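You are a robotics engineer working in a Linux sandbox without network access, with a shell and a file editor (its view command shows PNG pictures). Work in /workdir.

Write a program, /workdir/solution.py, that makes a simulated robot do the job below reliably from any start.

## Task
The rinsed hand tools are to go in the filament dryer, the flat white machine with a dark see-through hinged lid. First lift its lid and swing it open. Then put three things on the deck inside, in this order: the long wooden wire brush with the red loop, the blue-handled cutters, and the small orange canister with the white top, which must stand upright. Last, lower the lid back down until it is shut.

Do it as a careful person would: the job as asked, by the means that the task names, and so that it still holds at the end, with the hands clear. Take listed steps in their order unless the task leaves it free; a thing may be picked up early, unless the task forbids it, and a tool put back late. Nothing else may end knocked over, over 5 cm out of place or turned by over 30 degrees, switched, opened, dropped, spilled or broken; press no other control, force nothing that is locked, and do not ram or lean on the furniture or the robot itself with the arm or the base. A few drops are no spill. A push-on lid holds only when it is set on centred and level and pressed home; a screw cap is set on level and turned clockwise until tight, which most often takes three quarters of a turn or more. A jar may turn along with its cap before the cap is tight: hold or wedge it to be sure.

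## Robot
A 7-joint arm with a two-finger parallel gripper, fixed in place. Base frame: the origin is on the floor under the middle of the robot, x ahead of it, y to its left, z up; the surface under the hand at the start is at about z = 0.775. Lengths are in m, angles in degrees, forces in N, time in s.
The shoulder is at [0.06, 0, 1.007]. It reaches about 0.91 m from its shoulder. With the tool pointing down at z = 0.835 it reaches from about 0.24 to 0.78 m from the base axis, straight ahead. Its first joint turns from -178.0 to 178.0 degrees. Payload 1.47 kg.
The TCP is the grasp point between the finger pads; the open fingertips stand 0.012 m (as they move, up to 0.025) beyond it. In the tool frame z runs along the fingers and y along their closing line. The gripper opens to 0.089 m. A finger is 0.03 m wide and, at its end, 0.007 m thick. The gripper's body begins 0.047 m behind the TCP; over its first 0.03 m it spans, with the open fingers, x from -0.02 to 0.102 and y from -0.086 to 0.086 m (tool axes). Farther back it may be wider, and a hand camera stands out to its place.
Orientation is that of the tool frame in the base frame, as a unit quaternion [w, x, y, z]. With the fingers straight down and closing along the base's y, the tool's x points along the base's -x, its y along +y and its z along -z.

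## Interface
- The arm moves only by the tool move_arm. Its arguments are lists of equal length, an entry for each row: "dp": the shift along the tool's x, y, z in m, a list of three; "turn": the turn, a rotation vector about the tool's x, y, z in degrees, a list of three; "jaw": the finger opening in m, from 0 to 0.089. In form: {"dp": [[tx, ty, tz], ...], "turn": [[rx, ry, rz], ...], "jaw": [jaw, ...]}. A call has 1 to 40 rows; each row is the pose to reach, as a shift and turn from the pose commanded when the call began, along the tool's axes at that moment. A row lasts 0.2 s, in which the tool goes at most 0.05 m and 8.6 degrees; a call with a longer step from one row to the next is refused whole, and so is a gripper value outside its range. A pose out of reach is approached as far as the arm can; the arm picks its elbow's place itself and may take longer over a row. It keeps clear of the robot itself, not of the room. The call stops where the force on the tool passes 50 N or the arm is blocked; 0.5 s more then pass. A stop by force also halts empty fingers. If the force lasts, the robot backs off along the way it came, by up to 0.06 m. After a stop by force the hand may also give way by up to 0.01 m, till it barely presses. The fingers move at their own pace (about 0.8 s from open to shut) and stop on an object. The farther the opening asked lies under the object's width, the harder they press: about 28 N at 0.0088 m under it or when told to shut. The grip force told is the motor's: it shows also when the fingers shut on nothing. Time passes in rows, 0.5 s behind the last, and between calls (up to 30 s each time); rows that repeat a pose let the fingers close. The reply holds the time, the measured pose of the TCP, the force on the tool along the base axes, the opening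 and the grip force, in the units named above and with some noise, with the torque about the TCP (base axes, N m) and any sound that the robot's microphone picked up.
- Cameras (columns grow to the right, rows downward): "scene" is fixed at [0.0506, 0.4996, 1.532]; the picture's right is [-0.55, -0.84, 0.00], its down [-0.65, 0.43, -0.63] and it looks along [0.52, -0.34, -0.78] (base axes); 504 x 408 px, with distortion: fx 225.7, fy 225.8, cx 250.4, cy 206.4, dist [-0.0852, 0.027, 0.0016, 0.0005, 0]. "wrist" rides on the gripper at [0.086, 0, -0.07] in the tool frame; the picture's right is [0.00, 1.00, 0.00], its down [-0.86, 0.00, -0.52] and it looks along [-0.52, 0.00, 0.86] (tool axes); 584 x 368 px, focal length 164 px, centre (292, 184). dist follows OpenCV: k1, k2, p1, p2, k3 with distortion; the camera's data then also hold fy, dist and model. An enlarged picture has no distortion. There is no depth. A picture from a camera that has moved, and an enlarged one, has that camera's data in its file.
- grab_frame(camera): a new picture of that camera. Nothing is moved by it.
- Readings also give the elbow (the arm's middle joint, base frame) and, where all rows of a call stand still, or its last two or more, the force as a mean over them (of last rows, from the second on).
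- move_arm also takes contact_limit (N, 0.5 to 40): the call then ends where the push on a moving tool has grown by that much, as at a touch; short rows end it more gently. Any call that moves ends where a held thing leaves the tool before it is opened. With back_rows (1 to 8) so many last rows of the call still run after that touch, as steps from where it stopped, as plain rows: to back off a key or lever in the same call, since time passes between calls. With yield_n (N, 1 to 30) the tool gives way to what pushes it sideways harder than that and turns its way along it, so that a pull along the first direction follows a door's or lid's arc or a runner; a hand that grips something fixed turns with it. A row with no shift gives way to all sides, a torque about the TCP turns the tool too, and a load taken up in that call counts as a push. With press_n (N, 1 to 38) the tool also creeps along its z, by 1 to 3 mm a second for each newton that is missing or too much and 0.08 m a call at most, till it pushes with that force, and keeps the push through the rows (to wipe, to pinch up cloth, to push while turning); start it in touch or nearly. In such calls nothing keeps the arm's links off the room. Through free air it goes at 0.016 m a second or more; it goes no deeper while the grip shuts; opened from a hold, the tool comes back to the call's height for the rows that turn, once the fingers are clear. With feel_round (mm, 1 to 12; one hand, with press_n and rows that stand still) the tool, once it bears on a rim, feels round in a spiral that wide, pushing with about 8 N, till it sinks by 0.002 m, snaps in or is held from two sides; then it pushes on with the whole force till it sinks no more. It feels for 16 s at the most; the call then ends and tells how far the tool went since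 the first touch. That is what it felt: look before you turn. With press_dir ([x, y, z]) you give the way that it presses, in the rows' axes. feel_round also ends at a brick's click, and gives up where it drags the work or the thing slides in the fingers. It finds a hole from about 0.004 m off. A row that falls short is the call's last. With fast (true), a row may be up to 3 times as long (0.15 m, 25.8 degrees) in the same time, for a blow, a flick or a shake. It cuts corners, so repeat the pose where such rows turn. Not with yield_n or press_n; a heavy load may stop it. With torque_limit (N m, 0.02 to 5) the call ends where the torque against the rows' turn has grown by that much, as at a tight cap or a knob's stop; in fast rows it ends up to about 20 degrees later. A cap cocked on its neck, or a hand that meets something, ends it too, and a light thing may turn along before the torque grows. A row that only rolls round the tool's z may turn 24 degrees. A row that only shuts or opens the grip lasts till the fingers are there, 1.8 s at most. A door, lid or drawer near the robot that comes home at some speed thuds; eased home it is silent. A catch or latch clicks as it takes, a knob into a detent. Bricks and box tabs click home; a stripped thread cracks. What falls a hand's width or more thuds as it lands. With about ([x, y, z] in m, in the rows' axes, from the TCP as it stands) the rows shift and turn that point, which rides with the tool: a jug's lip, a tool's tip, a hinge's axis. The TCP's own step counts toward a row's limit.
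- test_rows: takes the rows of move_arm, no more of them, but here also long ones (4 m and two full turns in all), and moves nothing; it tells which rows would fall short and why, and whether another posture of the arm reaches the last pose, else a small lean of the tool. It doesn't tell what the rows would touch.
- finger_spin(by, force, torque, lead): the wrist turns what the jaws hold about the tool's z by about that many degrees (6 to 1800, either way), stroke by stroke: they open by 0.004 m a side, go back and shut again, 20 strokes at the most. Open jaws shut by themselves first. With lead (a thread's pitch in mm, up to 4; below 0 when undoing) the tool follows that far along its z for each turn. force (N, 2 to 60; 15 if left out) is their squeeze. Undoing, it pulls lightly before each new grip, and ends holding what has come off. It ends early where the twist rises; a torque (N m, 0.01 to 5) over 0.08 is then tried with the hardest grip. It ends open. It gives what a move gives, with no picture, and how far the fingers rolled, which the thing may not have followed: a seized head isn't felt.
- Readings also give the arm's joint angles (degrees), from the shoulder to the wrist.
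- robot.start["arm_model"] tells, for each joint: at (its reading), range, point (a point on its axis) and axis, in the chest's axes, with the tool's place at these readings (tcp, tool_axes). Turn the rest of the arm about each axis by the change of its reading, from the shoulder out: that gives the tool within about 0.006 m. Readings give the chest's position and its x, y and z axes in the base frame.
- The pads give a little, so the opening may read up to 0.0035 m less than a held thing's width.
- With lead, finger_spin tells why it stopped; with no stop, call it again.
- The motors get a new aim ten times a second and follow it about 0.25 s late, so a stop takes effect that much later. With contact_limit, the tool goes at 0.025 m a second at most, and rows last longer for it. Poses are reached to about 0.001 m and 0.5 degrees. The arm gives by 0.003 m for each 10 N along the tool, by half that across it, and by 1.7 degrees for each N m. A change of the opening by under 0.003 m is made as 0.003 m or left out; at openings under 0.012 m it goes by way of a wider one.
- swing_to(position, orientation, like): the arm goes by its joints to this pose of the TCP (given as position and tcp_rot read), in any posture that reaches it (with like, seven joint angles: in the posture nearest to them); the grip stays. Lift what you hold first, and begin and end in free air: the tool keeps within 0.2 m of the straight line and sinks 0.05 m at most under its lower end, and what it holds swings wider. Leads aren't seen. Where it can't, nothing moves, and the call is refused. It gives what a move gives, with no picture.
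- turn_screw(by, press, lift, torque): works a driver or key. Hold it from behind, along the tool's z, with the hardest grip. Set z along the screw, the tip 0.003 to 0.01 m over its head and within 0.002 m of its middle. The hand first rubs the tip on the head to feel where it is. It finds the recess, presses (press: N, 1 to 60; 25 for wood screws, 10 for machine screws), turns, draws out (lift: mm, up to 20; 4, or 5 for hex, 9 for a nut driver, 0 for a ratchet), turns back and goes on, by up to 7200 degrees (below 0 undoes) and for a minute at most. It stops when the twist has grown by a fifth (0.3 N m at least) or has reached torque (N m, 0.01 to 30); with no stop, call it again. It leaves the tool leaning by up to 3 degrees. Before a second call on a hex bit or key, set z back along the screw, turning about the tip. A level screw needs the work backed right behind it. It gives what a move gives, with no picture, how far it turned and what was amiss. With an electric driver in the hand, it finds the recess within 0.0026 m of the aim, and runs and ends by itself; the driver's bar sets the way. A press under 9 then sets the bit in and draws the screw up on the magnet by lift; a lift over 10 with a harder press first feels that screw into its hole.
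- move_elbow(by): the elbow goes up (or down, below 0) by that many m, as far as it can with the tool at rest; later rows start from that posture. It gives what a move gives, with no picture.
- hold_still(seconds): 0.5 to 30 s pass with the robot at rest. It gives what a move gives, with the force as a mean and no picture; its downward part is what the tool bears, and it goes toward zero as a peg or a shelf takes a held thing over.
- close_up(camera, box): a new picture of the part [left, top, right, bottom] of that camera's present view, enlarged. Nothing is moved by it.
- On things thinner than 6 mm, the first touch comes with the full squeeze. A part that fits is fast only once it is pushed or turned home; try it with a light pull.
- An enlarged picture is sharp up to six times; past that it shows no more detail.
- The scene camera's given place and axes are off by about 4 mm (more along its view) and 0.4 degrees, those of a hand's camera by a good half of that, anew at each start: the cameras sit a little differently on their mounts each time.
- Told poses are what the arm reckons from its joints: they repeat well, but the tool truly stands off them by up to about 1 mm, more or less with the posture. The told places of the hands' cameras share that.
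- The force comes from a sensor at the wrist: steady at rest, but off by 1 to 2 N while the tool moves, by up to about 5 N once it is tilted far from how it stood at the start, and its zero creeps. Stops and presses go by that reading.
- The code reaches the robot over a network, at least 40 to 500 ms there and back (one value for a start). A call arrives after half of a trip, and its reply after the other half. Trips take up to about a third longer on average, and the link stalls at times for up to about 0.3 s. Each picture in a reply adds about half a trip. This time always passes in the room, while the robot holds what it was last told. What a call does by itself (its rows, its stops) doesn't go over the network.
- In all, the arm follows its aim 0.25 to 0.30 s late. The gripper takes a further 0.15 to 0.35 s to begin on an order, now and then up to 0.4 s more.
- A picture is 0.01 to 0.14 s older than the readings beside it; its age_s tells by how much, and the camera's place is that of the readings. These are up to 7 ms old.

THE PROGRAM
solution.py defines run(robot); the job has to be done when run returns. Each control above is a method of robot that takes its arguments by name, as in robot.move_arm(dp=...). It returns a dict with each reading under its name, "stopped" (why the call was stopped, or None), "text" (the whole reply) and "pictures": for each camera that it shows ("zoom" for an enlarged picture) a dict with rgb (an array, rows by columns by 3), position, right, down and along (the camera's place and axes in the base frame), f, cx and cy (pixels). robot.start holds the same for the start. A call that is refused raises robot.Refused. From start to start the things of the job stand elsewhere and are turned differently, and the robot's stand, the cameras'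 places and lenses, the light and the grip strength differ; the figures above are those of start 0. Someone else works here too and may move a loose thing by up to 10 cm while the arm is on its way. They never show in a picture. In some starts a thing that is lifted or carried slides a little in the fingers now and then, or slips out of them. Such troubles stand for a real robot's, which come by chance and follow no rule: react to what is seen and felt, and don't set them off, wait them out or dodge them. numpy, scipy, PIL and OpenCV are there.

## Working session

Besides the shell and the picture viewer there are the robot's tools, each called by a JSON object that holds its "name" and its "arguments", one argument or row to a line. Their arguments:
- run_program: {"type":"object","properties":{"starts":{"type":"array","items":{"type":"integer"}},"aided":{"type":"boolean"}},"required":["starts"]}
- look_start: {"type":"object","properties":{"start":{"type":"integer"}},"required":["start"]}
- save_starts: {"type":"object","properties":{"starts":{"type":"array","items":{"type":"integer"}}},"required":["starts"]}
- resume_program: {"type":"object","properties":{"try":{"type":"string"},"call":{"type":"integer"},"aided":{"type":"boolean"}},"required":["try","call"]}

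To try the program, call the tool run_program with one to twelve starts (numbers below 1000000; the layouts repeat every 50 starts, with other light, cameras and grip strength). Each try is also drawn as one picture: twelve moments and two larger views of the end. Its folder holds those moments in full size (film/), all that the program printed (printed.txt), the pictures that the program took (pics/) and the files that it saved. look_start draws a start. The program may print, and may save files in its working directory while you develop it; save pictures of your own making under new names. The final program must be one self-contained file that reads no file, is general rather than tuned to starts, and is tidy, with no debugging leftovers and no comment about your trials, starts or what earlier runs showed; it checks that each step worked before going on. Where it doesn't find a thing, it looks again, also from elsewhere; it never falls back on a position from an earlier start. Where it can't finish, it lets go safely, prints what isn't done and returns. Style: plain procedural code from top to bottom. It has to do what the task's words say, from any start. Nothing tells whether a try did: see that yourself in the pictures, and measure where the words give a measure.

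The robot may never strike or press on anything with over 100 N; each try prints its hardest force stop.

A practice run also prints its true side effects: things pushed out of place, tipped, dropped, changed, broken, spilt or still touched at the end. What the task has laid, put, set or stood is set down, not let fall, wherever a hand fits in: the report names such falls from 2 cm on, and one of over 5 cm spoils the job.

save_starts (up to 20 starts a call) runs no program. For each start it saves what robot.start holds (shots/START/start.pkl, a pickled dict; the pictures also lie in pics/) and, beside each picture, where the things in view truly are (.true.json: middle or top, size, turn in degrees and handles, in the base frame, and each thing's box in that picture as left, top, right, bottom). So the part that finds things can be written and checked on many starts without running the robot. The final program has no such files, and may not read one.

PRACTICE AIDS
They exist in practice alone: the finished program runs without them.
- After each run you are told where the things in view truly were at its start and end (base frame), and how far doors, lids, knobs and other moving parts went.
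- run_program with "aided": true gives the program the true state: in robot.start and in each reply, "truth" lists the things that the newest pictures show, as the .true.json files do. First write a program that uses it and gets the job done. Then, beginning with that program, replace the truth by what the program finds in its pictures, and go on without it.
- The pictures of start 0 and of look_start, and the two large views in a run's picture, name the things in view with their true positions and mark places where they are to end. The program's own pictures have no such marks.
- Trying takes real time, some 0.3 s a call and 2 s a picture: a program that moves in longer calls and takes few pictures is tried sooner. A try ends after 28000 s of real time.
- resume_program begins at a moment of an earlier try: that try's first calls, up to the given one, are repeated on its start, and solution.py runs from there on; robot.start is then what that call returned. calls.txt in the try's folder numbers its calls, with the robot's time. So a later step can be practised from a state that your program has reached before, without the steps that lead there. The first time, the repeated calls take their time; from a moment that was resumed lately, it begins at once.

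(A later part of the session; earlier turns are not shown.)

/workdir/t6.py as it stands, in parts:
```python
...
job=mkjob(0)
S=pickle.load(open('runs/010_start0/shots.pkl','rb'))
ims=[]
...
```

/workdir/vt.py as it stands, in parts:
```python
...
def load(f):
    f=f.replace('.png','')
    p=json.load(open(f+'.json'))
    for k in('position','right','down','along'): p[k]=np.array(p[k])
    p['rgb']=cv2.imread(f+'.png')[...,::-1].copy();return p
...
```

{"name": "run_program", "arguments": {
  "starts": [0,3,14,36,4,5],
  "aided": true
}}

```text
start 0: the program ran to its end; ended at 316 s after 171 calls; force stops 0; side effects: none; picture: runs/011_start0/film.png
truly, at the start (base frame, m): filament dryer lid middle [0.502, 0.304, 0.888], turned to -0.0 degrees (shut 0.0, open 100.0); brass brush middle [0.304, 0.79, 0.788], turned 45.0 degrees; flush cutters middle [0.4, 0.591, 0.78], turned 11.0 degrees; spent desiccant canister middle [0.515, 0.689, 0.801], turned 133.0 degrees
truly, at the end (base frame, m): filament dryer lid middle [0.373, 0.178, 0.972], turned to 84.4 degrees (shut 0.0, open 100.0); brass brush middle [0.503, 0.301, 0.839], turned -165.0 degrees; filament dryer deck top [0.499, 0.302, 0.828], turned 135.0 degrees; flush cutters middle [0.425, 0.266, 0.835], turned -152.0 degrees; spent desiccant canister middle [0.556, 0.329, 0.853], turned 28.0 degrees; flush cutters handle middle [0.461, 0.305, 0.834], turned to -0.0 degrees (shut 0.0, open 19.0); filament dryer middle [0.513, 0.316, 0.809], turned 135.0 degrees
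truly, parts that move: filament dryer lid turns from 0 (shut) to 100 (open) degrees: -0 at the start, -0 to 91.4 on the way, 84.4 at the end; flush cutters handle turns from 0 (shut) to 19 (open) degrees: -0 at the start, -0 to -0 on the way, -0 at the end; filament dryer start button slides from 0 (shut) to 4 (open) mm: -0 at the start, -0 to -0 on the way, -0 at the end; filament dryer heat dial turns from 0 (shut) to 120 (open) degrees: 0 at the start, 0 to 0 on the way, 0 at the end; filament dryer power switch turns from 0 (shut) to 44 (open) degrees: -0 at the start, -0 to -0 on the way, -0 at the end; winder take up turntable turns from 0 (shut) to 360 (open) degrees: -0 at the start, -0 to -0 on the way, -0 at the end; spool winder crank turns from 0 (shut) to 360 (open) degrees: -0 at the start, -0 to -0 on the way, -0 at the end
.2, -0.2] w 0.0883 q [41, 7, 6, 103, -17, 68, 84] lid 89.3 [0.406, 0.211, 0.833] 
handle way (array([-1.  ,  0.  ,  0.  ,  0.15]), np.float64(0.0), np.float64(1.4494233767810005))
 259.3 #138 handle gripped | p [0.3643, 0.1699, 1.1216] F [0.3, 0.3, 2.3] w 0.0112 q [24, -35, 1, 127, 5, 76, 70] lid 91.2 [0.406, 0.211, 0.834] 
 262.0 #139 lid 81.7 give [-0.0001 -0.      0.0003] | p [0.3919, 0.197, 1.1229] F [0.1, 0.4, -3.4] w 0.0112 q [24, -27, 3, 120, 5, 75, 72] lid 82.3 [0.406, 0.21, 0.83] stopped in row 5: the force on the tool changed by as much as was aske
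 267.8 #143 handle left | p [0.382, 0.1872, 1.1842] F [-0.2, -0.1, 0.1] w 0.0888 q [24, -26, 3, 110, 5, 85, 72] lid 82.3 [0.406, 0.21, 0.83] 
handle way (array([-1.  ,  0.  ,  0.  ,  0.15]), np.float64(0.0), np.float64(0.010747609169504565))
 277.4 #149 handle gripped | p [0.3899, 0.1938, 1.1254] F [0.4, 0.5, 0.7] w 0.0112 q [25, -27, 2, 120, 5, 75, 72] lid 83.0 [0.406, 0.21, 0.83] 
 279.6 #150 lid 86.0 give [-0.     -0.      0.0001] | p [0.3768, 0.1807, 1.125] F [1.3, 0.4, 4.0] w 0.0112 q [25, -32, 2, 124, 5, 76, 71] lid 87.1 [0.406, 0.21, 0.832] 
 281.8 #151 lid 88.0 give [ 0.     -0.0001  0.0007] | p [0.3697, 0.1732, 1.1243] F [1.1, 0.7, 4.0] w 0.0112 q [25, -34, 1, 125, 5, 76, 71] lid 89.4 [0.406, 0.211, 0.833] 
 287.6 #155 handle left | p [0.359, 0.1633, 1.1807] F [-0.2, -0.2, -0.2] w 0.0883 q [24, -33, 1, 116, 5, 85, 71] lid 89.4 [0.406, 0.211, 0.833] 
   swing off [-5.  0.  5. -0. -0.  1.  0.] at [ 47.   7.   0. 103. -16.  67.  83.]
True
   true brush [0.503, 0.302, 0.84] -165.0 1 [0.828, 0.853]
   true cutters [0.425, 0.266, 0.837] -152.0 1 [0.83, 0.843]
   true canister [0.556, 0.33, 0.854] 28.0 1 [0.827, 0.881]
 292.8 #159 deck | p [0.4572, 0.3491, 1.0107] F [0.0, 0.2, -0.1] w 0.0883 q [43, 7, 5, 103, -16, 68, 83] lid 89.4 [0.406, 0.211, 0.833] 
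handle way (array([-1.  ,  0.  ,  0.  ,  0.15]), np.float64(0.0), np.float64(1.4486654793166704))
 307.9 #167 handle gripped | p [0.364, 0.1694, 1.1208] F [0.4, 0.6, 1.8] w 0.0112 q [26, -35, 1, 127, 5, 76, 71] lid 91.4 [0.406, 0.211, 0.834] 
 310.2 #168 lid 83.6 give [-0.0001 -0.      0.0003] | p [0.3853, 0.1903, 1.1225] F [1.5, 0.1, -3.9] w 0.0112 q [26, -29, 2, 122, 5, 75, 72] lid 84.5 [0.406, 0.21, 0.831] stopped in row 4: the force on the tool changed by as much as was aske
 315.8 #172 handle left | p [0.3751, 0.1803, 1.1836] F [-0.1, -0.2, -0.2] w 0.0888 q [25, -28, 2, 111, 5, 85, 72] lid 84.4 [0.406, 0.21, 0.831] 
Not done: the lid is not shut

start 3: the program ran to its end; ended at 272 s after 160 calls; force stops 0; side effects: none; picture: runs/011_start3/film.png
truly, at the start (base frame, m): filament dryer lid middle [0.537, 0.268, 0.888], turned to -0.0 degrees (shut 0.0, open 100.0); brass brush middle [0.339, 0.755, 0.788], turned 45.0 degrees; flush cutters middle [0.409, 0.442, 0.78], turned -153.0 degrees; spent desiccant canister middle [0.485, 0.609, 0.801], turned -38.0 degrees
truly, at the end (base frame, m): filament dryer lid middle [0.411, 0.145, 0.973], turned to 82.7 degrees (shut 0.0, open 100.0); brass brush middle [0.539, 0.265, 0.839], turned -164.0 degrees; filament dryer deck top [0.534, 0.266, 0.828], turned 135.0 degrees; flush cutters middle [0.611, 0.307, 0.832], turned 31.0 degrees; spent desiccant canister middle [0.485, 0.26, 0.854], turned 171.0 degrees; filament dryer plug middle [0.339, 0.212, 0.83], turned 39.0 degrees; flush cutters handle middle [0.577, 0.265, 0.833], turned to -0.0 degrees (shut 0.0, open 19.0); filament dryer middle [0.548, 0.28, 0.809], turned 135.0 degrees
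truly, parts that move: filament dryer lid turns from 0 (shut) to 100 (open) degrees: -0 at the start, -0 to 91.4 on the way, 82.7 at the end; flush cutters handle turns from 0 (shut) to 19 (open) degrees: -0 at the start, -0 to -0 on the way, -0 at the end; filament dryer start button slides from 0 (shut) to 4 (open) mm: -0 at the start, -0 to -0 on the way, -0 at the end; filament dryer heat dial turns from 0 (shut) to 120 (open) degrees: 0 at the start, 0 to 0 on the way, 0 at the end; filament dryer power switch turns from 0 (shut) to 44 (open) degrees: -0 at the start, -0 to -0 on the way, -0 at the end; winder take up turntable turns from 0 (shut) to 360 (open) degrees: -0 at the start, -0 to -0 on the way, -0 at the end; spool winder crank turns from 0 (shut) to 360 (open) degrees: -0 at the start, -0 to -0 on the way, -0 at the end
eck | p [0.5824, 0.2243, 1.0108] F [0.3, 0.8, -0.2] w 0.0888 q [19, 21, -2, 83, 16, 80, -106] lid 89.5 [0.442, 0.175, 0.833] 
handle way (array([  1.  , -10.  ,   0.  ,   0.15]), np.float64(0.0), np.float64(1.6355670513777207))
 222.5 #127 handle gripped | p [0.3988, 0.1345, 1.1208] F [1.2, 1.8, 1.2] w 0.0111 q [26, -35, -1, 128, -6, 71, -107] lid 91.4 [0.442, 0.175, 0.834] 
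 224.6 #128 lid 83.5 give [-0.0001  0.      0.0002] | p [0.4205, 0.1558, 1.1224] F [0.3, 1.3, -4.6] w 0.0111 q [26, -28, 0, 122, -6, 71, -106] lid 84.4 [0.441, 0.175, 0.831] stopped in row 4: the force on the tool changed by as much as was aske
 229.5 #132 handle left | p [0.4032, 0.1538, 1.183] F [-0.5, 0.3, -0.4] w 0.0888 q [27, -29, 1, 113, -6, 81, -106] lid 84.5 [0.441, 0.174, 0.831] 
handle way (array([1.  , 0.  , 0.  , 0.15]), np.float64(0.0), np.float64(0.03500585419024035))
 237.8 #138 handle gripped | p [0.4168, 0.15, 1.1252] F [1.5, 0.5, 1.5] w 0.0111 q [20, -26, 0, 120, 6, 75, -116] lid 85.7 [0.441, 0.175, 0.831] 
 239.8 #139 lid 86.0 give [ 0.0001 -0.0001  0.0003] | p [0.4116, 0.1452, 1.1248] F [1.2, 0.9, 2.3] w 0.0111 q [20, -28, -1, 121, 6, 75, -116] lid 87.3 [0.441, 0.175, 0.832] 
 241.8 #140 lid 88.0 give [ 0.0001 -0.0002  0.0007] | p [0.4048, 0.1378, 1.1242] F [1.4, 0.4, 3.5] w 0.0111 q [20, -30, -1, 123, 6, 75, -117] lid 89.6 [0.441, 0.175, 0.833] 
 246.6 #144 handle left | p [0.3944, 0.128, 1.1814] F [0.1, 0.2, -0.2] w 0.0888 q [20, -29, -2, 112, 5, 85, -116] lid 89.5 [0.442, 0.175, 0.833] 
True
   true brush [0.54, 0.265, 0.84] -164.0 1 [0.828, 0.853]
   true cutters [0.612, 0.307, 0.833] 31.0 1 [0.826, 0.839]
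   true canister [0.485, 0.26, 0.856] 171.0 1 [0.83, 0.883]
 252.2 #148 deck | p [0.5817, 0.2247, 1.0111] F [-0.1, 0.0, -0.6] w 0.0888 q [17, 20, 0, 84, 15, 79, -106] lid 89.5 [0.442, 0.175, 0.833] 
handle way (array([  1.  , -10.  ,   0.  ,   0.15]), np.float64(0.0), np.float64(1.6347170513777207))
 264.7 #156 handle gripped | p [0.3986, 0.1347, 1.1212] F [0.4, 0.5, 2.1] w 0.0111 q [26, -34, -1, 128, -6, 71, -107] lid 91.4 [0.442, 0.175, 0.834] 
 267.1 #157 lid 82.1 give [ 0.     -0.0001  0.0002] | p [0.4255, 0.1605, 1.1226] F [0.2, 1.8, -6.4] w 0.0111 q [27, -26, 0, 121, -6, 71, -106] lid 82.8 [0.441, 0.174, 0.83] stopped in row 5: the force on the tool changed by as much as was aske
 272.4 #161 handle left | p [0.4081, 0.1588, 1.1836] F [-0.1, 0.1, -0.7] w 0.0888 q [27, -27, 1, 111, -6, 81, -106] lid 82.7 [0.441, 0.174, 0.83] 
Not done: the lid is not shut

start 14: the program ran to its end; ended at 275 s after 159 calls; force stops 0; side effects: none; picture: runs/011_start14/film.png
truly, at the start (base frame, m): filament dryer lid middle [0.502, 0.304, 0.888], turned to -0.0 degrees (shut 0.0, open 100.0); brass brush middle [0.304, 0.79, 0.788], turned 45.0 degrees; flush cutters middle [0.285, 0.556, 0.78], turned -64.0 degrees; spent desiccant canister middle [0.437, 0.67, 0.801], turned -9.0 degrees
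truly, at the end (base frame, m): filament dryer lid middle [0.375, 0.18, 0.972], turned to 83.2 degrees (shut 0.0, open 100.0); brass brush middle [0.504, 0.303, 0.839], turned -165.0 degrees; flush cutters middle [0.577, 0.342, 0.832], turned 31.0 degrees; filament dryer cord middle [0.407, 0.144, 0.791]; flush cutters handle middle [0.542, 0.301, 0.833], turned to -0.0 degrees (shut 0.0, open 19.0); filament dryer middle [0.513, 0.316, 0.809], turned 135.0 degrees
truly, parts that move: filament dryer lid turns from 0 (shut) to 100 (open) degrees: -0 at the start, -0 to 91.3 on the way, 83.2 at the end; flush cutters handle turns from 0 (shut) to 19 (open) degrees: -0 at the start, -0 to -0 on the way, -0 at the end; filament dryer start button slides from 0 (shut) to 4 (open) mm: -0 at the start, -0 to -0 on the way, -0 at the end; filament dryer heat dial turns from 0 (shut) to 120 (open) degrees: 0 at the start, 0 to 0 on the way, 0 at the end; filament dryer power switch turns from 0 (shut) to 44 (open) degrees: -0 at the start, -0 to -0 on the way, -0 at the end; winder take up turntable turns from 0 (shut) to 360 (open) degrees: -0 at the start, -0 to -0 on the way, -0 at the end; spool winder crank turns from 0 (shut) to 360 (open) degrees: -0 at the start, -0 to -0 on the way, -0 at the end
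0.4, 0.3, -0.1] w 0.0884 q [41, 7, 7, 103, -17, 67, 84] lid 89.5 [0.406, 0.211, 0.833] 
handle way (array([-1.  ,  0.  ,  0.  ,  0.15]), np.float64(0.0), np.float64(1.4622857085360395))
 224.0 #126 handle gripped | p [0.3642, 0.17, 1.1209] F [1.0, 1.0, 1.5] w 0.0112 q [26, -35, 0, 127, 5, 76, 71] lid 91.3 [0.406, 0.211, 0.834] 
 226.2 #127 lid 83.1 give [-0.     -0.      0.0002] | p [0.3869, 0.192, 1.1224] F [1.5, -0.1, -4.0] w 0.0112 q [26, -28, 2, 121, 5, 75, 72] lid 84.0 [0.406, 0.21, 0.83] stopped in row 4: the force on the tool changed by as much as was aske
 232.1 #131 handle left | p [0.3765, 0.1823, 1.1838] F [0.4, 0.2, 0.0] w 0.0887 q [25, -28, 1, 111, 5, 85, 72] lid 83.9 [0.406, 0.21, 0.83] 
handle way (array([-1.  ,  0.  ,  0.  ,  0.15]), np.float64(0.0), np.float64(0.0058432435681363))
 240.2 #137 handle gripped | p [0.3841, 0.1894, 1.1249] F [1.2, 0.9, 1.1] w 0.0112 q [25, -29, 2, 122, 5, 75, 72] lid 84.7 [0.406, 0.21, 0.831] 
 242.3 #138 lid 86.0 give [ 0.     -0.      0.0001] | p [0.3768, 0.1812, 1.1247] F [1.7, 1.1, 2.8] w 0.0112 q [25, -31, 2, 123, 5, 76, 71] lid 87.0 [0.406, 0.21, 0.832] 
 244.3 #139 lid 88.0 give [ 0.     -0.0001  0.0005] | p [0.3689, 0.1741, 1.1241] F [2.0, 0.9, 3.8] w 0.0112 q [25, -34, 1, 125, 5, 76, 71] lid 89.5 [0.406, 0.211, 0.833] 
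 249.0 #143 handle left | p [0.3595, 0.1649, 1.1806] F [0.4, 0.5, -0.3] w 0.0887 q [24, -33, 1, 115, 5, 85, 71] lid 89.5 [0.406, 0.211, 0.833] 
   swing off [-5. -0.  5. -0. -1.  0.  0.] at [ 47.   7.   0. 103. -16.  67.  83.]
True
   true brush [0.504, 0.303, 0.84] -165.0 1 [0.828, 0.853]
   true cutters [0.578, 0.343, 0.833] 31.0 1 [0.826, 0.839]
   true canister [0.452, 0.296, 0.856] 172.0 1 [0.83, 0.883]
 254.2 #147 deck | p [0.4577, 0.3485, 1.0103] F [0.2, 0.6, -0.1] w 0.0887 q [42, 7, 5, 103, -17, 68, 83] lid 89.5 [0.406, 0.211, 0.833] 
handle way (array([-1.  ,  0.  ,  0.  ,  0.15]), np.float64(0.0), np.float64(1.4619857085360393))
 267.2 #155 handle gripped | p [0.3646, 0.1697, 1.1207] F [1.5, 1.2, 2.1] w 0.0112 q [26, -35, 0, 127, 5, 75, 71] lid 91.2 [0.406, 0.211, 0.834] 
 269.6 #156 lid 82.5 give [ 0.     -0.0001  0.0003] | p [0.3889, 0.1942, 1.1225] F [1.5, 0.0, -6.3] w 0.0112 q [26, -28, 2, 121, 5, 75, 72] lid 83.4 [0.406, 0.21, 0.83] stopped in row 4: the force on the tool changed by as much as was aske
 275.0 #160 handle left | p [0.3787, 0.1847, 1.1838] F [0.3, 0.4, -0.3] w 0.0884 q [25, -27, 2, 110, 5, 85, 72] lid 83.2 [0.406, 0.21, 0.83] 
Not done: the lid is not shut

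start 36: the program ran to its end; ended at 360 s after 181 calls; force stops 0; side effects: none; picture: runs/011_start36/film.png
truly, at the start (base frame, m): filament dryer lid middle [0.502, 0.304, 0.888], turned to -0.0 degrees (shut 0.0, open 100.0); brass brush middle [0.304, 0.79, 0.788], turned 45.0 degrees; flush cutters middle [0.572, 0.628, 0.78], turned -107.0 degrees; spent desiccant canister middle [0.407, 0.514, 0.801], turned -25.0 degrees; isopropyl bottle cap middle [0.128, 0.498, 0.928], turned 136.0 degrees; isopropyl bottle middle [0.128, 0.498, 0.854], turned 136.0 degrees
truly, at the end (base frame, m): filament dryer lid middle [0.374, 0.178, 0.972], turned to 84.3 degrees (shut 0.0, open 100.0); brass brush middle [0.504, 0.302, 0.839], turned -163.0 degrees; filament dryer deck top [0.499, 0.302, 0.828], turned 135.0 degrees; flush cutters middle [0.577, 0.342, 0.832], turned 31.0 degrees; spent desiccant canister middle [0.45, 0.295, 0.855], turned -132.0 degrees; flush cutters handle middle [0.542, 0.301, 0.833], turned to -0.0 degrees (shut 0.0, open 19.0); filament dryer middle [0.513, 0.315, 0.809], turned 135.0 degrees
truly, parts that move: filament dryer lid turns from 0 (shut) to 100 (open) degrees: -0 at the start, -0 to 91.6 on the way, 84.3 at the end; flush cutters handle turns from 0 (shut) to 19 (open) degrees: -0 at the start, -0 to -0 on the way, -0 at the end; filament dryer heat dial turns from 0 (shut) to 120 (open) degrees: 0 at the start, 0 to 0 on the way, 0 at the end; filament dryer start button slides from 0 (shut) to 4 (open) mm: -0 at the start, -0 to -0 on the way, -0 at the end; filament dryer power switch turns from 0 (shut) to 44 (open) degrees: -0 at the start, -0 to -0 on the way, -0 at the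 end; winder take up turntable turns from 0 (shut) to 360 (open) degrees: -0 at the start, -0 to -0 on the way, -0 at the end; spool winder crank turns from 0 (shut) to 360 (open) degrees: -0 at the start, -0 to -0 on the way, -0 at the end
 -132.0 1 [0.83, 0.883]
 281.9 #140 deck | p [0.5459, 0.2607, 1.0109] F [0.6, 0.1, 0.4] w 0.0884 q [21, 16, 2, 90, 15, 76, -102] lid 89.6 [0.406, 0.21, 0.833] 
handle way (array([1.  , 0.  , 0.  , 0.15]), np.float64(0.0), np.float64(1.4234037164732078))
 298.3 #148 handle gripped | p [0.3632, 0.1684, 1.1211] F [1.0, 0.6, 2.5] w 0.0112 q [26, -35, 0, 127, 4, 76, -109] lid 91.6 [0.407, 0.21, 0.834] 
 301.0 #149 lid 82.9 give [-0.     -0.      0.0002] | p [0.3874, 0.1917, 1.1229] F [0.4, 0.1, -3.0] w 0.0112 q [27, -28, 1, 121, 4, 75, -108] lid 83.9 [0.406, 0.209, 0.831] stopped in row 4: the force on the tool changed by as much as was aske
 306.5 #153 handle left | p [0.3776, 0.1826, 1.1841] F [0.7, -0.3, 0.6] w 0.0888 q [27, -28, 0, 111, 4, 85, -108] lid 83.7 [0.406, 0.209, 0.83] 
handle way (array([1.  , 0.  , 0.  , 0.15]), np.float64(0.0), np.float64(0.002731749170918043))
 316.8 #159 handle gripped | p [0.385, 0.1882, 1.1254] F [1.6, 0.1, 2.1] w 0.0112 q [27, -29, 0, 122, 4, 76, -108] lid 84.6 [0.406, 0.209, 0.831] 
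 319.1 #160 lid 86.0 give [ 0.0001 -0.0001  0.0002] | p [0.3766, 0.179, 1.1249] F [1.8, 0.2, 4.9] w 0.0112 q [27, -32, 0, 124, 4, 76, -108] lid 87.3 [0.406, 0.21, 0.832] 
 321.4 #161 lid 88.0 give [ 0.0001 -0.0002  0.0007] | p [0.3693, 0.1724, 1.1244] F [2.2, 0.2, 5.0] w 0.0112 q [27, -34, 0, 125, 4, 76, -109] lid 89.6 [0.406, 0.21, 0.833] 
 327.6 #165 handle left | p [0.3596, 0.1627, 1.181] F [0.4, -0.1, 0.6] w 0.0888 q [27, -33, -1, 115, 4, 85, -108] lid 89.7 [0.406, 0.21, 0.833] 
True
   true brush [0.505, 0.302, 0.84] -163.0 1 [0.828, 0.853]
   true cutters [0.578, 0.343, 0.833] 31.0 1 [0.826, 0.839]
   true canister [0.45, 0.296, 0.856] -132.0 1 [0.83, 0.883]
 335.1 #169 deck | p [0.5455, 0.2591, 1.01] F [0.5, 0.2, 0.4] w 0.0888 q [21, 16, 2, 91, 15, 76, -102] lid 89.7 [0.406, 0.21, 0.833] 
handle way (array([1.  , 0.  , 0.  , 0.15]), np.float64(0.0), np.float64(1.4229901998604888))
 351.1 #177 handle gripped | p [0.3638, 0.1682, 1.1209] F [1.4, 0.3, 3.0] w 0.0112 q [26, -35, 0, 127, 4, 75, -109] lid 91.6 [0.407, 0.21, 0.834] 
 353.7 #178 lid 83.4 give [-0.     -0.0001  0.0003] | p [0.3857, 0.1904, 1.1228] F [3.0, -0.6, -2.9] w 0.0112 q [27, -29, 1, 122, 4, 75, -108] lid 84.3 [0.406, 0.21, 0.831] stopped in row 4: the force on the tool changed by as much as was aske
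 359.0 #182 handle left | p [0.3761, 0.1808, 1.1838] F [0.6, -0.2, 0.8] w 0.0888 q [27, -28, 0, 111, 4, 85, -107] lid 84.3 [0.406, 0.21, 0.831] 
Not done: the lid is not shut

start 4: the program ran to its end; ended at 324 s after 180 calls; force stops 0; side effects: brass brush tipped; picture: runs/011_start4/film.png
truly, at the start (base frame, m): filament dryer lid middle [0.47, -0.19, 0.888], turned to -0.0 degrees (shut 0.0, open 100.0); brass brush middle [0.673, 0.294, 0.788], turned 0.0 degrees; flush cutters middle [0.805, 0.024, 0.78], turned 2.0 degrees; spent desiccant canister middle [0.56, 0.215, 0.801], turned -22.0 degrees; isopropyl bottle cap middle [0.343, 0.212, 0.928], turned 91.0 degrees
truly, at the end (base frame, m): filament dryer lid middle [0.289, -0.189, 0.972], turned to 84.9 degrees (shut 0.0, open 100.0); brass brush middle [0.47, -0.195, 0.836], turned -45.0 degrees; filament dryer deck top [0.466, -0.19, 0.828], turned 90.0 degrees; flush cutters middle [0.454, -0.152, 0.834], turned -75.0 degrees; spent desiccant canister middle [0.507, -0.238, 0.854], turned -64.0 degrees; filament dryer plug middle [0.29, -0.09, 0.83], turned -6.0 degrees; flush cutters handle middle [0.424, -0.108, 0.834], turned to -0.0 degrees (shut 0.0, open 19.0); filament dryer cord middle [0.29, -0.237, 0.792]; filament dryer middle [0.485, -0.19, 0.81], turned 90.0 degrees
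truly, parts that move: filament dryer lid turns from 0 (shut) to 100 (open) degrees: -0 at the start, -0 to 91.3 on the way, 84.9 at the end; flush cutters handle turns from 0 (shut) to 19 (open) degrees: -0 at the start, -0 to -0 on the way, -0 at the end; filament dryer start button slides from 0 (shut) to 4 (open) mm: -0 at the start, -0 to -0 on the way, -0 at the end; filament dryer heat dial turns from 0 (shut) to 120 (open) degrees: 0 at the start, 0 to 0 on the way, 0 at the end; filament dryer power switch turns from 0 (shut) to 44 (open) degrees: -0 at the start, -0 to -0 on the way, -0 at the end; winder take up turntable turns from 0 (shut) to 360 (open) degrees: -0 at the start, -0 to -0 on the way, -0 at the end; spool winder crank turns from 0 (shut) to 360 (open) degrees: -0 at the start, -0 to -0 on the way, -0 at the end
102] F [0.3, 0.3, -0.2] w 0.0887 q [-13, -8, 3, 120, -15, 66, 86] lid 89.5 [0.336, -0.189, 0.833] 
handle way (array([-1.  ,  0.  , -8.  ,  0.15]), np.float64(-20.0), np.float64(0.9706197049109968))
 268.9 #146 handle gripped | p [0.2782, -0.1889, 1.1209] F [1.0, 0.0, 0.7] w 0.0116 q [-10, -43, -20, 126, -12, 90, 64] lid 91.2 [0.336, -0.189, 0.834] 
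 271.3 #147 lid 83.5 give [-0.      0.      0.0001] | p [0.3081, -0.1891, 1.1225] F [1.2, 0.2, -3.9] w 0.0112 q [-8, -37, -20, 123, -10, 89, 65] lid 84.3 [0.335, -0.189, 0.831] stopped in row 4: the force on the tool changed by as much as was aske
 276.7 #151 handle left | p [0.3019, -0.1889, 1.1848] F [0.3, -0.2, -0.3] w 0.0887 q [-8, -34, -19, 110, -9, 98, 64] lid 84.2 [0.335, -0.189, 0.831] 
handle way (array([-1.,  0.,  0.,  0.]), np.float64(-20.0), np.float64(0.15113432597581272))
 286.1 #157 handle gripped | p [0.3047, -0.1886, 1.1251] F [1.2, 0.1, 0.2] w 0.0116 q [-6, -34, -20, 119, -12, 93, 66] lid 85.1 [0.335, -0.189, 0.831] 
 288.3 #158 lid 86.0 give [-0.  0.  0.] | p [0.2955, -0.1891, 1.1246] F [1.4, -0.4, 2.5] w 0.0116 q [-7, -36, -20, 120, -12, 94, 66] lid 87.0 [0.335, -0.189, 0.832] 
 290.5 #159 lid 88.0 give [-0.0001 -0.      0.0004] | p [0.2846, -0.1892, 1.1238] F [1.8, -0.1, 3.7] w 0.0116 q [-8, -38, -20, 122, -12, 94, 65] lid 89.5 [0.336, -0.189, 0.833] 
 295.7 #163 handle left | p [0.2843, -0.189, 1.1822] F [0.3, 0.1, -0.5] w 0.0887 q [-7, -33, -20, 109, -11, 103, 64] lid 89.5 [0.336, -0.189, 0.833] 
True
   true brush [0.471, -0.195, 0.837] -45.0 167 [0.821, 0.852]
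   true cutters [0.455, -0.152, 0.835] -75.0 1 [0.828, 0.842]
   true canister [0.508, -0.238, 0.854] -64.0 1 [0.828, 0.881]
 303.4 #168 deck | p [0.4868, -0.1244, 1.0104] F [0.3, 0.5, -0.7] w 0.0887 q [-9, -9, 0, 121, -16, 66, 87] lid 89.5 [0.336, -0.189, 0.833] 
handle way (array([-1.  ,  0.  , -8.  ,  0.15]), np.float64(-20.0), np.float64(0.9648197049109968))
 316.6 #176 handle gripped | p [0.2778, -0.1887, 1.1211] F [1.1, 0.0, 0.7] w 0.0116 q [-10, -43, -20, 126, -11, 90, 64] lid 91.3 [0.336, -0.189, 0.834] 
 318.9 #177 lid 83.9 give [-0.     -0.      0.0001] | p [0.306, -0.189, 1.1227] F [1.5, -0.7, -4.0] w 0.0112 q [-9, -38, -20, 123, -10, 89, 65] lid 84.7 [0.335, -0.189, 0.831] stopped in row 4: the force on the tool changed by as much as was aske
 323.9 #181 handle left | p [0.3003, -0.1889, 1.185] F [0.3, -0.3, -0.4] w 0.0887 q [-9, -34, -19, 110, -9, 98, 64] lid 84.9 [0.335, -0.189, 0.831] 
Not done: the lid is not shut

start 5: the program ran to its end; ended at 270 s after 161 calls; force stops 0; side effects: none; picture: runs/011_start5/film.png
truly, at the start (base frame, m): filament dryer lid middle [0.502, 0.233, 0.888], turned to -0.0 degrees (shut 0.0, open 100.0); brass brush middle [0.304, 0.719, 0.788], turned 45.0 degrees; flush cutters middle [0.311, 0.48, 0.78], turned -40.0 degrees; spent desiccant canister middle [0.533, 0.537, 0.801], turned 158.0 degrees; isopropyl bottle cap middle [0.128, 0.428, 0.928], turned 136.0 degrees; isopropyl bottle middle [0.128, 0.428, 0.854], turned 136.0 degrees
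truly, at the end (base frame, m): filament dryer lid middle [0.374, 0.108, 0.972], turned to 83.9 degrees (shut 0.0, open 100.0); brass brush middle [0.498, 0.236, 0.839], turned -179.0 degrees; filament dryer deck top [0.499, 0.231, 0.828], turned 135.0 degrees; flush cutters middle [0.536, 0.208, 0.833], turned 163.0 degrees; spent desiccant canister middle [0.444, 0.232, 0.855], turned 52.0 degrees; filament dryer plug middle [0.304, 0.177, 0.83], turned 39.0 degrees; flush cutters handle middle [0.59, 0.21, 0.833], turned to -0.0 degrees (shut 0.0, open 19.0); filament dryer middle [0.513, 0.245, 0.809], turned 135.0 degrees
truly, parts that move: filament dryer lid turns from 0 (shut) to 100 (open) degrees: -0 at the start, -0 to 91.6 on the way, 83.9 at the end; flush cutters handle turns from 0 (shut) to 19 (open) degrees: -0 at the start, -0 to -0 on the way, -0 at the end; filament dryer start button slides from 0 (shut) to 4 (open) mm: -0 at the start, -0 to -0 on the way, -0 at the end; filament dryer heat dial turns from 0 (shut) to 120 (open) degrees: 0 at the start, 0 to 0 on the way, 0 at the end; filament dryer power switch turns from 0 (shut) to 44 (open) degrees: -0 at the start, -0 to -0 on the way, -0 at the end; winder take up turntable turns from 0 (shut) to 360 (open) degrees: -0 at the start, -0 to -0 on the way, -0 at the end; spool winder crank turns from 0 (shut) to 360 (open) degrees: -0 at the start, -0 to -0 on the way, -0 at the end
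84 q [32, -2, 8, 114, -15, 64, 77] lid 89.6 [0.406, 0.14, 0.833] 
handle way (array([-1.  , 10.  , -8.  ,  0.15]), np.float64(0.0), np.float64(1.0934195496101755))
 220.0 #128 handle gripped | p [0.3631, 0.1002, 1.1211] F [0.7, 0.5, 0.5] w 0.0116 q [26, -37, -1, 127, -9, 82, 71] lid 91.4 [0.406, 0.14, 0.834] 
 222.4 #129 lid 83.4 give [-0.      0.      0.0001] | p [0.3856, 0.1221, 1.1226] F [2.1, -0.4, -4.5] w 0.0112 q [26, -31, 0, 122, -8, 81, 72] lid 84.2 [0.406, 0.139, 0.831] stopped in row 4: the force on the tool changed by as much as was aske
 227.3 #133 handle left | p [0.3744, 0.1261, 1.1844] F [0.1, -0.5, -0.1] w 0.0888 q [25, -29, 2, 111, -7, 91, 72] lid 84.1 [0.406, 0.139, 0.831] 
handle way (array([-1.  ,  0.  ,  0.  ,  0.15]), np.float64(0.0), np.float64(0.04383378238138499))
 235.6 #139 handle gripped | p [0.3834, 0.1168, 1.1249] F [0.8, -0.2, 1.1] w 0.0112 q [13, -35, 2, 125, 7, 78, 59] lid 85.1 [0.406, 0.139, 0.831] 
 237.7 #140 lid 86.0 give [-0.     -0.      0.0002] | p [0.3764, 0.1101, 1.1248] F [1.5, -0.1, 1.9] w 0.0112 q [13, -36, 1, 127, 7, 79, 59] lid 87.3 [0.406, 0.14, 0.832] 
 239.7 #141 lid 88.0 give [-0.     -0.0001  0.0004] | p [0.3692, 0.1025, 1.1239] F [1.3, -0.2, 3.3] w 0.0112 q [13, -38, 0, 128, 7, 79, 58] lid 89.7 [0.406, 0.14, 0.833] 
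 244.0 #145 handle left | p [0.3591, 0.0931, 1.1807] F [-0.3, -0.8, -0.2] w 0.0888 q [12, -37, 0, 118, 7, 88, 58] lid 89.7 [0.406, 0.14, 0.833] 
   swing off [-8. -0.  8.  0.  1. -0. -0.] at [ 41.  -2.   0. 115. -16.  64.  78.]
True
   true brush [0.498, 0.236, 0.84] -179.0 1 [0.827, 0.853]
   true cutters [0.536, 0.209, 0.834] 163.0 1 [0.827, 0.841]
   true canister [0.445, 0.232, 0.856] 52.0 1 [0.83, 0.883]
 250.4 #149 deck | p [0.4579, 0.278, 1.0104] F [0.3, -0.6, -0.2] w 0.0888 q [33, -2, 8, 115, -15, 64, 77] lid 89.7 [0.406, 0.14, 0.833] 
handle way (array([-1.  , 10.  , -8.  ,  0.15]), np.float64(0.0), np.float64(1.093433404354485))
 262.7 #157 handle gripped | p [0.3627, 0.0994, 1.1203] F [1.0, 0.2, 1.0] w 0.0116 q [26, -38, -1, 127, -8, 82, 71] lid 91.6 [0.406, 0.14, 0.834] 
 265.0 #158 lid 83.2 give [ 0.     -0.      0.0001] | p [0.3865, 0.1225, 1.1219] F [1.5, 0.2, -4.2] w 0.0112 q [26, -31, 0, 122, -8, 81, 72] lid 84.0 [0.406, 0.139, 0.83] stopped in row 4: the force on the tool changed by as much as was aske
 270.1 #162 handle left | p [0.3751, 0.1261, 1.1831] F [0.3, -0.6, -0.2] w 0.0888 q [25, -29, 2, 111, -8, 91, 72] lid 83.9 [0.406, 0.139, 0.83] 
Not done: the lid is not shut
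```

```bash
cd /workdir && for s in 4; do grep -vE "handle|lid [0-9.]+ give|^True| deck \|" runs/011_start$s/printed.txt | sed 's/ q \[[^]]*\]//; s/\[0\.[0-9]*, -*0\.[0-9]*, 0\.8[0-9]*\] *$//' | cut -c1-170 | head -60; done; for s in 0 3 14 36 5; do echo == $s; grep -E "pick|gripped|lifted|failed|not carried|placed|down|lowered" runs/011_start$s/printed.txt | grep -v handle | sed 's/ | p [^F]*F \[[^]]*\]//; s/ q \[[^]]*\]//; s/lid \([0-9.]*\) \[[^]]*\]/L\1/; s/stopped in row/S/; s/: the force.*//; s/: the held.*/ LEFT/; s/\] \[.*\] /] /; s/  */ /g; s/#[0-9]* //' | cut -c1-90 | tr '\n' ';' | sed 's/;pick/\npick/g'; echo; done
```

```text
   true brush [0.673, 0.294, 0.788] 0.0 5 [0.774, 0.802]
   true cutters [0.805, 0.024, 0.78] 2.0 0 [0.775, 0.785]
   true canister [0.56, 0.215, 0.801] -22.0 0 [0.775, 0.827]
   true brush [0.673, 0.294, 0.788] 0.0 5 [0.774, 0.802]
   true cutters [0.805, 0.024, 0.78] 2.0 0 [0.775, 0.785]
   true canister [0.56, 0.215, 0.801] -22.0 0 [0.775, 0.827]
pick brush [ 1.  0. 10.  0.  0.  0.  0.] [ 18.5138  39.3914   0.      77.0028  10.8666  60.8511 -76.5618] 0.5779610186931662
   true brush [0.673, 0.294, 0.788] 0.0 5 [0.774, 0.802]
   now 0.5782610186931662
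  71.2 #35 down [0. 0. 0.] | p [0.6727, 0.2407, 0.8018] F [0.0, -0.3, 0.2] w 0.046 lid 89.2 
  73.4 #36 gripped | p [0.6722, 0.2406, 0.8022] F [-2.6, -0.3, 0.9] w 0.0256 lid 89.2 
  80.5 #38 lifted | p [0.6725, 0.1506, 0.8969] F [0.2, 0.0, -0.3] w 0.0217 lid 89.2 
place 0.05796101869316614 [-14.2158   5.9674   0.     116.2671 -10.7907  61.4533 114.2593] [0.01  0.    0.008]
  85.8 #40 not carried | p [0.563, -0.0957, 0.9224] F [0.6, -0.5, 1.2] w 0.0 lid 89.2 [0.336, -0.189, 0.833] the held thing left the tool; the commanded pose is now the m
   true brush [0.519, -0.108, 0.834] -51.0 168 [0.819, 0.85]
pick brush [  0. 180.  20.   0.   0.   0.   0.] [ -4.7629  15.1055   0.     102.5889 -14.0301  77.4146 141.1325] 0.08011851889770064
   true brush [0.519, -0.108, 0.834] -51.0 168 [0.819, 0.85]
   now 0.08251851889770064
 102.5 #50 down [0. 0. 0.] | p [0.5329, -0.0937, 0.8581] F [0.3, 1.0, 0.1] w 0.046 lid 89.2 
 104.5 #51 gripped | p [0.534, -0.0938, 0.8611] F [0.9, 0.6, 4.9] w 0.0196 lid 89.0 
 106.2 #52 pick failed | p [0.5327, -0.0933, 0.8981] F [0.6, 0.8, 0.1] w 0.0 lid 89.0 [0.336, -0.189, 0.833] stopped in row 5: the held thing left the tool; the commanded
   true brush [0.521, -0.111, 0.834] -49.0 168 [0.819, 0.85]
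pick brush [  0. 180.  20.   0.   0.   0.   0.] [ -4.8322  15.0374   0.     102.7701 -14.5945  76.8523 139.3409] 0.08011851889770064
   true brush [0.521, -0.111, 0.834] -49.0 168 [0.819, 0.85]
   now 0.08281851889770063
 124.3 #62 down [0. 0. 0.] | p [0.5341, -0.0964, 0.8591] F [0.6, 0.4, 0.0] w 0.046 lid 89.0 
 125.8 #63 gripped | p [0.5342, -0.0963, 0.8598] F [0.9, 0.7, 2.5] w 0.0199 lid 88.9 
 127.7 #64 lifted | p [0.534, -0.0961, 0.8985] F [0.6, 0.5, -0.3] w 0.0199 lid 88.9 
place 0.000118518897700638 [-14.5044   7.0772   0.     114.729  -18.3228  69.657  128.6467] [0.    0.    0.008]
   swing off [ 5. -0. -6.  0.  1. -0. -1.] at [-15.   7.   0. 115. -18.  70. 129.]
   true cutters [0.805, 0.024, 0.78] 2.0 0 [0.775, 0.785]
   true canister [0.56, 0.215, 0.801] -22.0 0 [0.775, 0.827]
 135.0 #67 lowered 0.0048 | p [0.4811, -0.1752, 0.8634] F [0.5, 0.6, 0.5] w 0.0199 lid 88.6 [0.336, -0.189, 0.833] stopped in row 24: the force on the tool changed by as 
   true brush [0.471, -0.195, 0.836] -45.0 167 [0.821, 0.852]
   true cutters [0.805, 0.024, 0.78] 2.0 0 [0.775, 0.785]
   true canister [0.56, 0.215, 0.801] -22.0 0 [0.775, 0.827]
   placed brush (array([ 0.0022, -0.0042, -0.    ]), 'wall', array([0.0276]))
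pick cutters [  3. 180.  30.   0.   0.   0. -40.] [ 26.3349  64.49   -40.      48.2745   7.8573  63.4496  69.3392] 1.2480818456871028
   true cutters [0.805, 0.024, 0.78] 2.0 0 [0.775, 0.785]
   now 1.2551575635449823
 153.4 #79 down [0. 0. 0.] | p [0.8076, 0.0244, 0.8033] F [0.0, -0.2, -0.1] w 0.0384 lid 88.5 
 155.0 #80 gripped | p [0.8076, 0.0242, 0.8041] F [0.0, -0.4, 1.1] w 0.0116 lid 88.5 
 157.6 #81 lifted | p [0.8081, 0.025, 0.8893] F [0.0, -0.2, -1.2] w 0.0116 lid 88.5 
place 0.5880660264647711 [ -9.0894   7.8362   0.     114.7253 -22.8322  78.8843 139.1551] [-0.02   0.06   0.005]
   true brush [0.471, -0.195, 0.836] -45.0 167 [0.821, 0.852]
   true canister [0.56, 0.215, 0.801] -22.0 0 [0.775, 0.827]
 171.4 #87 lowered 0.0010 | p [0.4537, -0.1528, 0.8597] F [0.7, 1.0, -0.9] w 0.0116 lid 87.1 [0.336, -0.189, 0.832] stopped in row 25: the force on the tool changed by as
   true brush [0.47, -0.195, 0.836] -45.0 167 [0.821, 0.852]
   true cutters [0.454, -0.152, 0.834] -75.0 1 [0.828, 0.841]
   true canister [0.56, 0.215, 0.801] -22.0 0 [0.775, 0.827]
   placed cutters (array([ 0.0016, -0.0027, -0.    ]), 'wall', array([0.0245]))
pick canister [  4. 180.  20.   0.   0.   0.   0.] [ 29.4862  28.8191   0.      91.9898 -16.0355  72.8799 136.0822] 0.3765413784046623
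   true canister [0.56, 0.215, 0.801] -22.0 0 [0.775, 0.827]
   now 0.3783413784046623
 188.1 #98 down [0. 0. 0.] | p [0.5603, 0.2148, 0.8043] F [0.6, 0.7, 0.2] w 0.08 lid 87.1 
 190.4 #99 gripped | p [0.56, 0.2146, 0.8039] F [0.3, 0.6, -0.3] w 0.0445 lid 87.1 
 193.0 #100 lifted | p [0.5596, 0.215, 0.8891] F [0.6, 0.5, -1.1] w 0.0445 lid 87.1 
place 0.22822227252917368 [-20.9257  17.3743   0.     100.7695 -17.1352  74.0883 130.58  ] [ 0.04  -0.05   0.026]
   true brush [0.47, -0.195, 0.836] -45.0 167 [0.821, 0.852]
   true cutters [0.454, -0.152, 0.834] -75.0 1 [0.828, 0.841]
== 0
pick brush [ 1. 0. 40. -10. 0. 0. -80.] 2.26543224514701; 72.2 down [0. 0. 0.] w 0.0461 L89.4 ; 74.3 gripped w 0.0141 L89.4 ; 81.6 lifted w 0.0141 L89.4 ; 99.9 lowered -0.0007 w 0.0136 L88.7 S 26; placed brush (array([ 0.0034, -0.0038, -0. ]), 'wall', array([0.0184]))
pick cutters [ 0. 0. 30. 0. 0. 0. -40.] 1.6724107948297515; 122.3 down [0. 0. 0.] w 0.0384 L88.7 ; 124.0 gripped w 0.012 L88.7 ; 126.6 lifted w 0.012 L88.7 ; 142.8 lowered 0.0043 w 0.012 L86.7 S 25; placed cutters (array([ 0.0013, -0.0002, -0. ]), 'wall', array([0.0256]))
pick canister [ 2. 0. 40. 0. 0. 0. -60.] 1.8465593614547124; 167.5 down [0. 0. 0.] w 0.08 L86.6 ; 170.1 gripped w 0.0435 L86.6 ; 172.9 lifted w 0.0435 L86.6 ; 188.7 lowered -0.0017 w 0.0435 L86.3 S 26; placed canister (array([ 0.0001, 0.0001, -0. ]), 'wall', array([0.0334]));
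== 3
pick brush [ 1. 0. 30. -10. 0. -22. -60.] 2.197402844377159; 63.0 down [0. 0. 0.] w 0.0456 L89.3 ; 64.6 gripped w 0.0144 L89.3 ; 71.9 lifted w 0.0141 L89.3 ; 88.0 lowered 0.0008 w 0.0141 L89.3 S 26; placed brush (array([ 0.0049, -0.0052, -0. ]), 'wall', array([0.0161]))
pick cutters [ 3. 0. 10. -5. 0. 0. 0.] 2.198559158597939; 103.8 down [0. 0. 0.] w 0.0381 L89.2 ; 105.2 gripped w 0.0123 L89.2 ; 107.6 lifted w 0.0123 L89.2 ; 121.5 lowered -0.0023 w 0.0123 L89.2 S 27; placed cutters (array([ 0.0029, -0.0001, -0. ]), 'wall', array([0.0162]))
pick canister [ 1. 180. -30. 0. 0. 0. -20.] 1.5788999366242504; 138.6 down [0. 0. 0.] w 0.0801 L89.1 ; 140.6 gripped w 0.0441 L89.1 ; 143.0 lifted w 0.0441 L89.1 ; 155.8 lowered 0.0013 w 0.0441 L86.7 S 25; placed canister (array([-0.0007, 0.0003, -0. ]), 'wall', array([0.0527]));
== 14
pick brush [ 1. 0. 30. -15. 24. -22. -60.] 3.3426237876027365; 65.7 down [0. 0. 0.] w 0.0461 L89.5 ; 67.3 gripped w 0.0139 L89.5 ; 75.1 lifted w 0.0139 L89.5 ; 90.4 lowered -0.0009 w 0.0139 L89.5 S 26; placed brush (array([ 0.0055, -0.0031, -0. ]), 'wall', array([0.0198]))
pick cutters [ 3. 0. 10. 0. 0. 0. 0.] 1.6234785717439522; 108.2 down [0. 0. 0.] w 0.0384 L89.4 ; 109.9 gripped w 0.0121 L89.4 ; 112.3 lifted w 0.0121 L89.4 ; 123.0 lowered -0.0021 w 0.0121 L89.4 S 27; placed cutters (array([ 0.0037, -0.0004, -0. ]), 'wall', array([0.0165]))
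pick canister [ 4. 0. 40. 0. 0. 0. -40.] 1.573991811096637; 143.5 down [0. 0. 0.] w 0.0801 L89.4 ; 145.7 gripped w 0.044 L89.4 ; 148.1 lifted w 0.044 L89.4 ; 162.6 lowered 0.0008 w 0.044 L86.7 S 25; placed canister (array([ 0. , -0.0018, -0. ]), 'wall', array([0.0549]));
== 36
pick brush [ 1. 0. 30. -15. 0. 0. -60.] 2.3486545947111654; 75.5 down [0. 0. 0.] w 0.0459 L89.3 ; 77.7 gripped w 0.0139 L89.3 ; 85.1 lifted w 0.0139 L89.3 ; 104.5 lowered -0.0019 w 0.0139 L89.2 S 26; placed brush (array([ 0.0056, -0.0044, -0. ]), 'wall', array([0.0168]))
pick cutters [ 3. 0. 30. 0. 0. 0. -80.] 4.870128766160586; 126.9 down [0. 0. 0.] w 0.0376 L89.1 ; 128.7 gripped w 0.0119 L89.1 ; 131.4 lifted w 0.0119 L89.1 ; 141.5 lowered 0.0005 w 0.0119 L89.1 S 25; placed cutters (array([-0.0024, -0.0019, 0. ]), 'wall', array([-0.242]))
pick cutters [ 3. 0. 10. 0. 0. 0. -60.] 2.8300526634494294; 161.8 down [0. 0. 0.] w 0.0383 L89.1 ; 163.3 gripped w 0.0119 L89.1 ; 166.0 lifted w 0.0119 L89.1 ; 182.0 lowered -0.0022 w 0.0119 L89.1 S 27; placed cutters (array([ 0.0037, -0.0004, -0. ]), 'wall', array([0.0158]))
pick canister [ 8. 0. -30. 0. 0. 0. 0.] 1.8293454462839183; 200.3 down [0. 0. 0.] w 0.0799 L89.0 ; 202.7 gripped w 0.0439 L89.0 ; 205.4 lifted w 0.0439 L89.0 ; 217.6 lowered -0.0004 w 0.0439 L86.4 S 26; placed canister (array([ 0. , -0.0004, -0. ]), 'wall', array([0.0541]));
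== 5
pick brush [ 1. 0. 20. -5. 0. 0. -40.] 0.8741969564790627; 63.8 down [0. 0. 0.] w 0.046 L89.2 ; 65.3 gripped w 0.0264 L89.2 ; 72.1 lifted w 0.024 L89.2 ; 86.9 lowered -0.0012 w 0.0236 L89.0 S 26; placed brush (array([ 0.003 , 0.0027, -0. ]), 'wall', array([0.0342]))
pick cutters [ 0. 0. 10. 0. 0. 0. 0.] 0.9418268720781139; 102.3 down [0. 0. 0.] w 0.038 L89.0 ; 103.7 gripped w 0.012 L89.0 ; 106.2 lifted w 0.012 L89.0 ; 118.4 lowered -0.0007 w 0.012 L88.9 S 26; placed cutters (array([-0.0007, 0.0001, -0. ]), 'wall', array([0.0224]))
pick canister [ 2. 0. 20. 0. 0. 0. -20.] 1.207558846448003
pick canister [ 1. 0. 40. 0. 0. 0. -40.] 1.3412691469255797; 141.6 down [0. 0. 0.] w 0.08 L88.9 ; 143.8 gripped w 0.0444 L88.9 ; 146.2 lifted w 0.0444 L88.9 ; 157.8 lowered -0.0001 w 0.0444 L85.7 S 26; placed canister (array([-0.0001, -0.0005, -0. ]), 'wall', array([0.0538]));
```

```bash
cd /workdir && cat > shm.py <<'EOF'
"""montage of saved shots: shm.py out ncols crop(x0,y0,x1,y1|-) scale run:tag[:k] ..."""
import pickle,sys,cv2,numpy as np,glob
out,n,crop,sc=sys.argv[1],int(sys.argv[2]),sys.argv[3],float(sys.argv[4]);ims=[]
for a in sys.argv[5:]:
    r,tag,*k=a.split(':');S=pickle.load(open(glob.glob(f'runs/{r}')[0]+'/shots.pkl','rb'))
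    L=[(i,s) for i,s in enumerate(S) if s['tag'].startswith(tag.replace('_',' '))]
    for i,s in ([L[int(j)] for j in k[0].split(',')] if k else L):
        im=cv2.imdecode(s['png'],1)[...,::-1].copy()
        if crop!='-': x0,y0,x1,y1=map(int,crop.split(','));im=im[y0:y1,x0:x1]
        im=cv2.resize(im,None,fx=sc,fy=sc,interpolation=cv2.INTER_CUBIC);cv2.putText(im,f'{r} {i}',(2,12),0,.45,(0,255,255),1);ims.append(im)
H=max(i.shape[0] for i in ims);W=max(i.shape[1] for i in ims)
ims=[cv2.copyMakeBorder(i,0,H-i.shape[0],0,W-i.shape[1],0) for i in ims];ims+=[ims[0]*0]*(-len(ims)%n)
cv2.imwrite(out,np.vstack([np.hstack(ims[i:i+n]) for i in range(0,len(ims),n)]))
EOF
python3 shm.py v/a.png 4 172,60,412,310 1.7 011_start0:held:0 011_start14:held:0 011_start5:held:0 011_start4:held:0 011_start4:sight_brush:1,2,3 011_start4:deck:1
```

```text
(no output)
```

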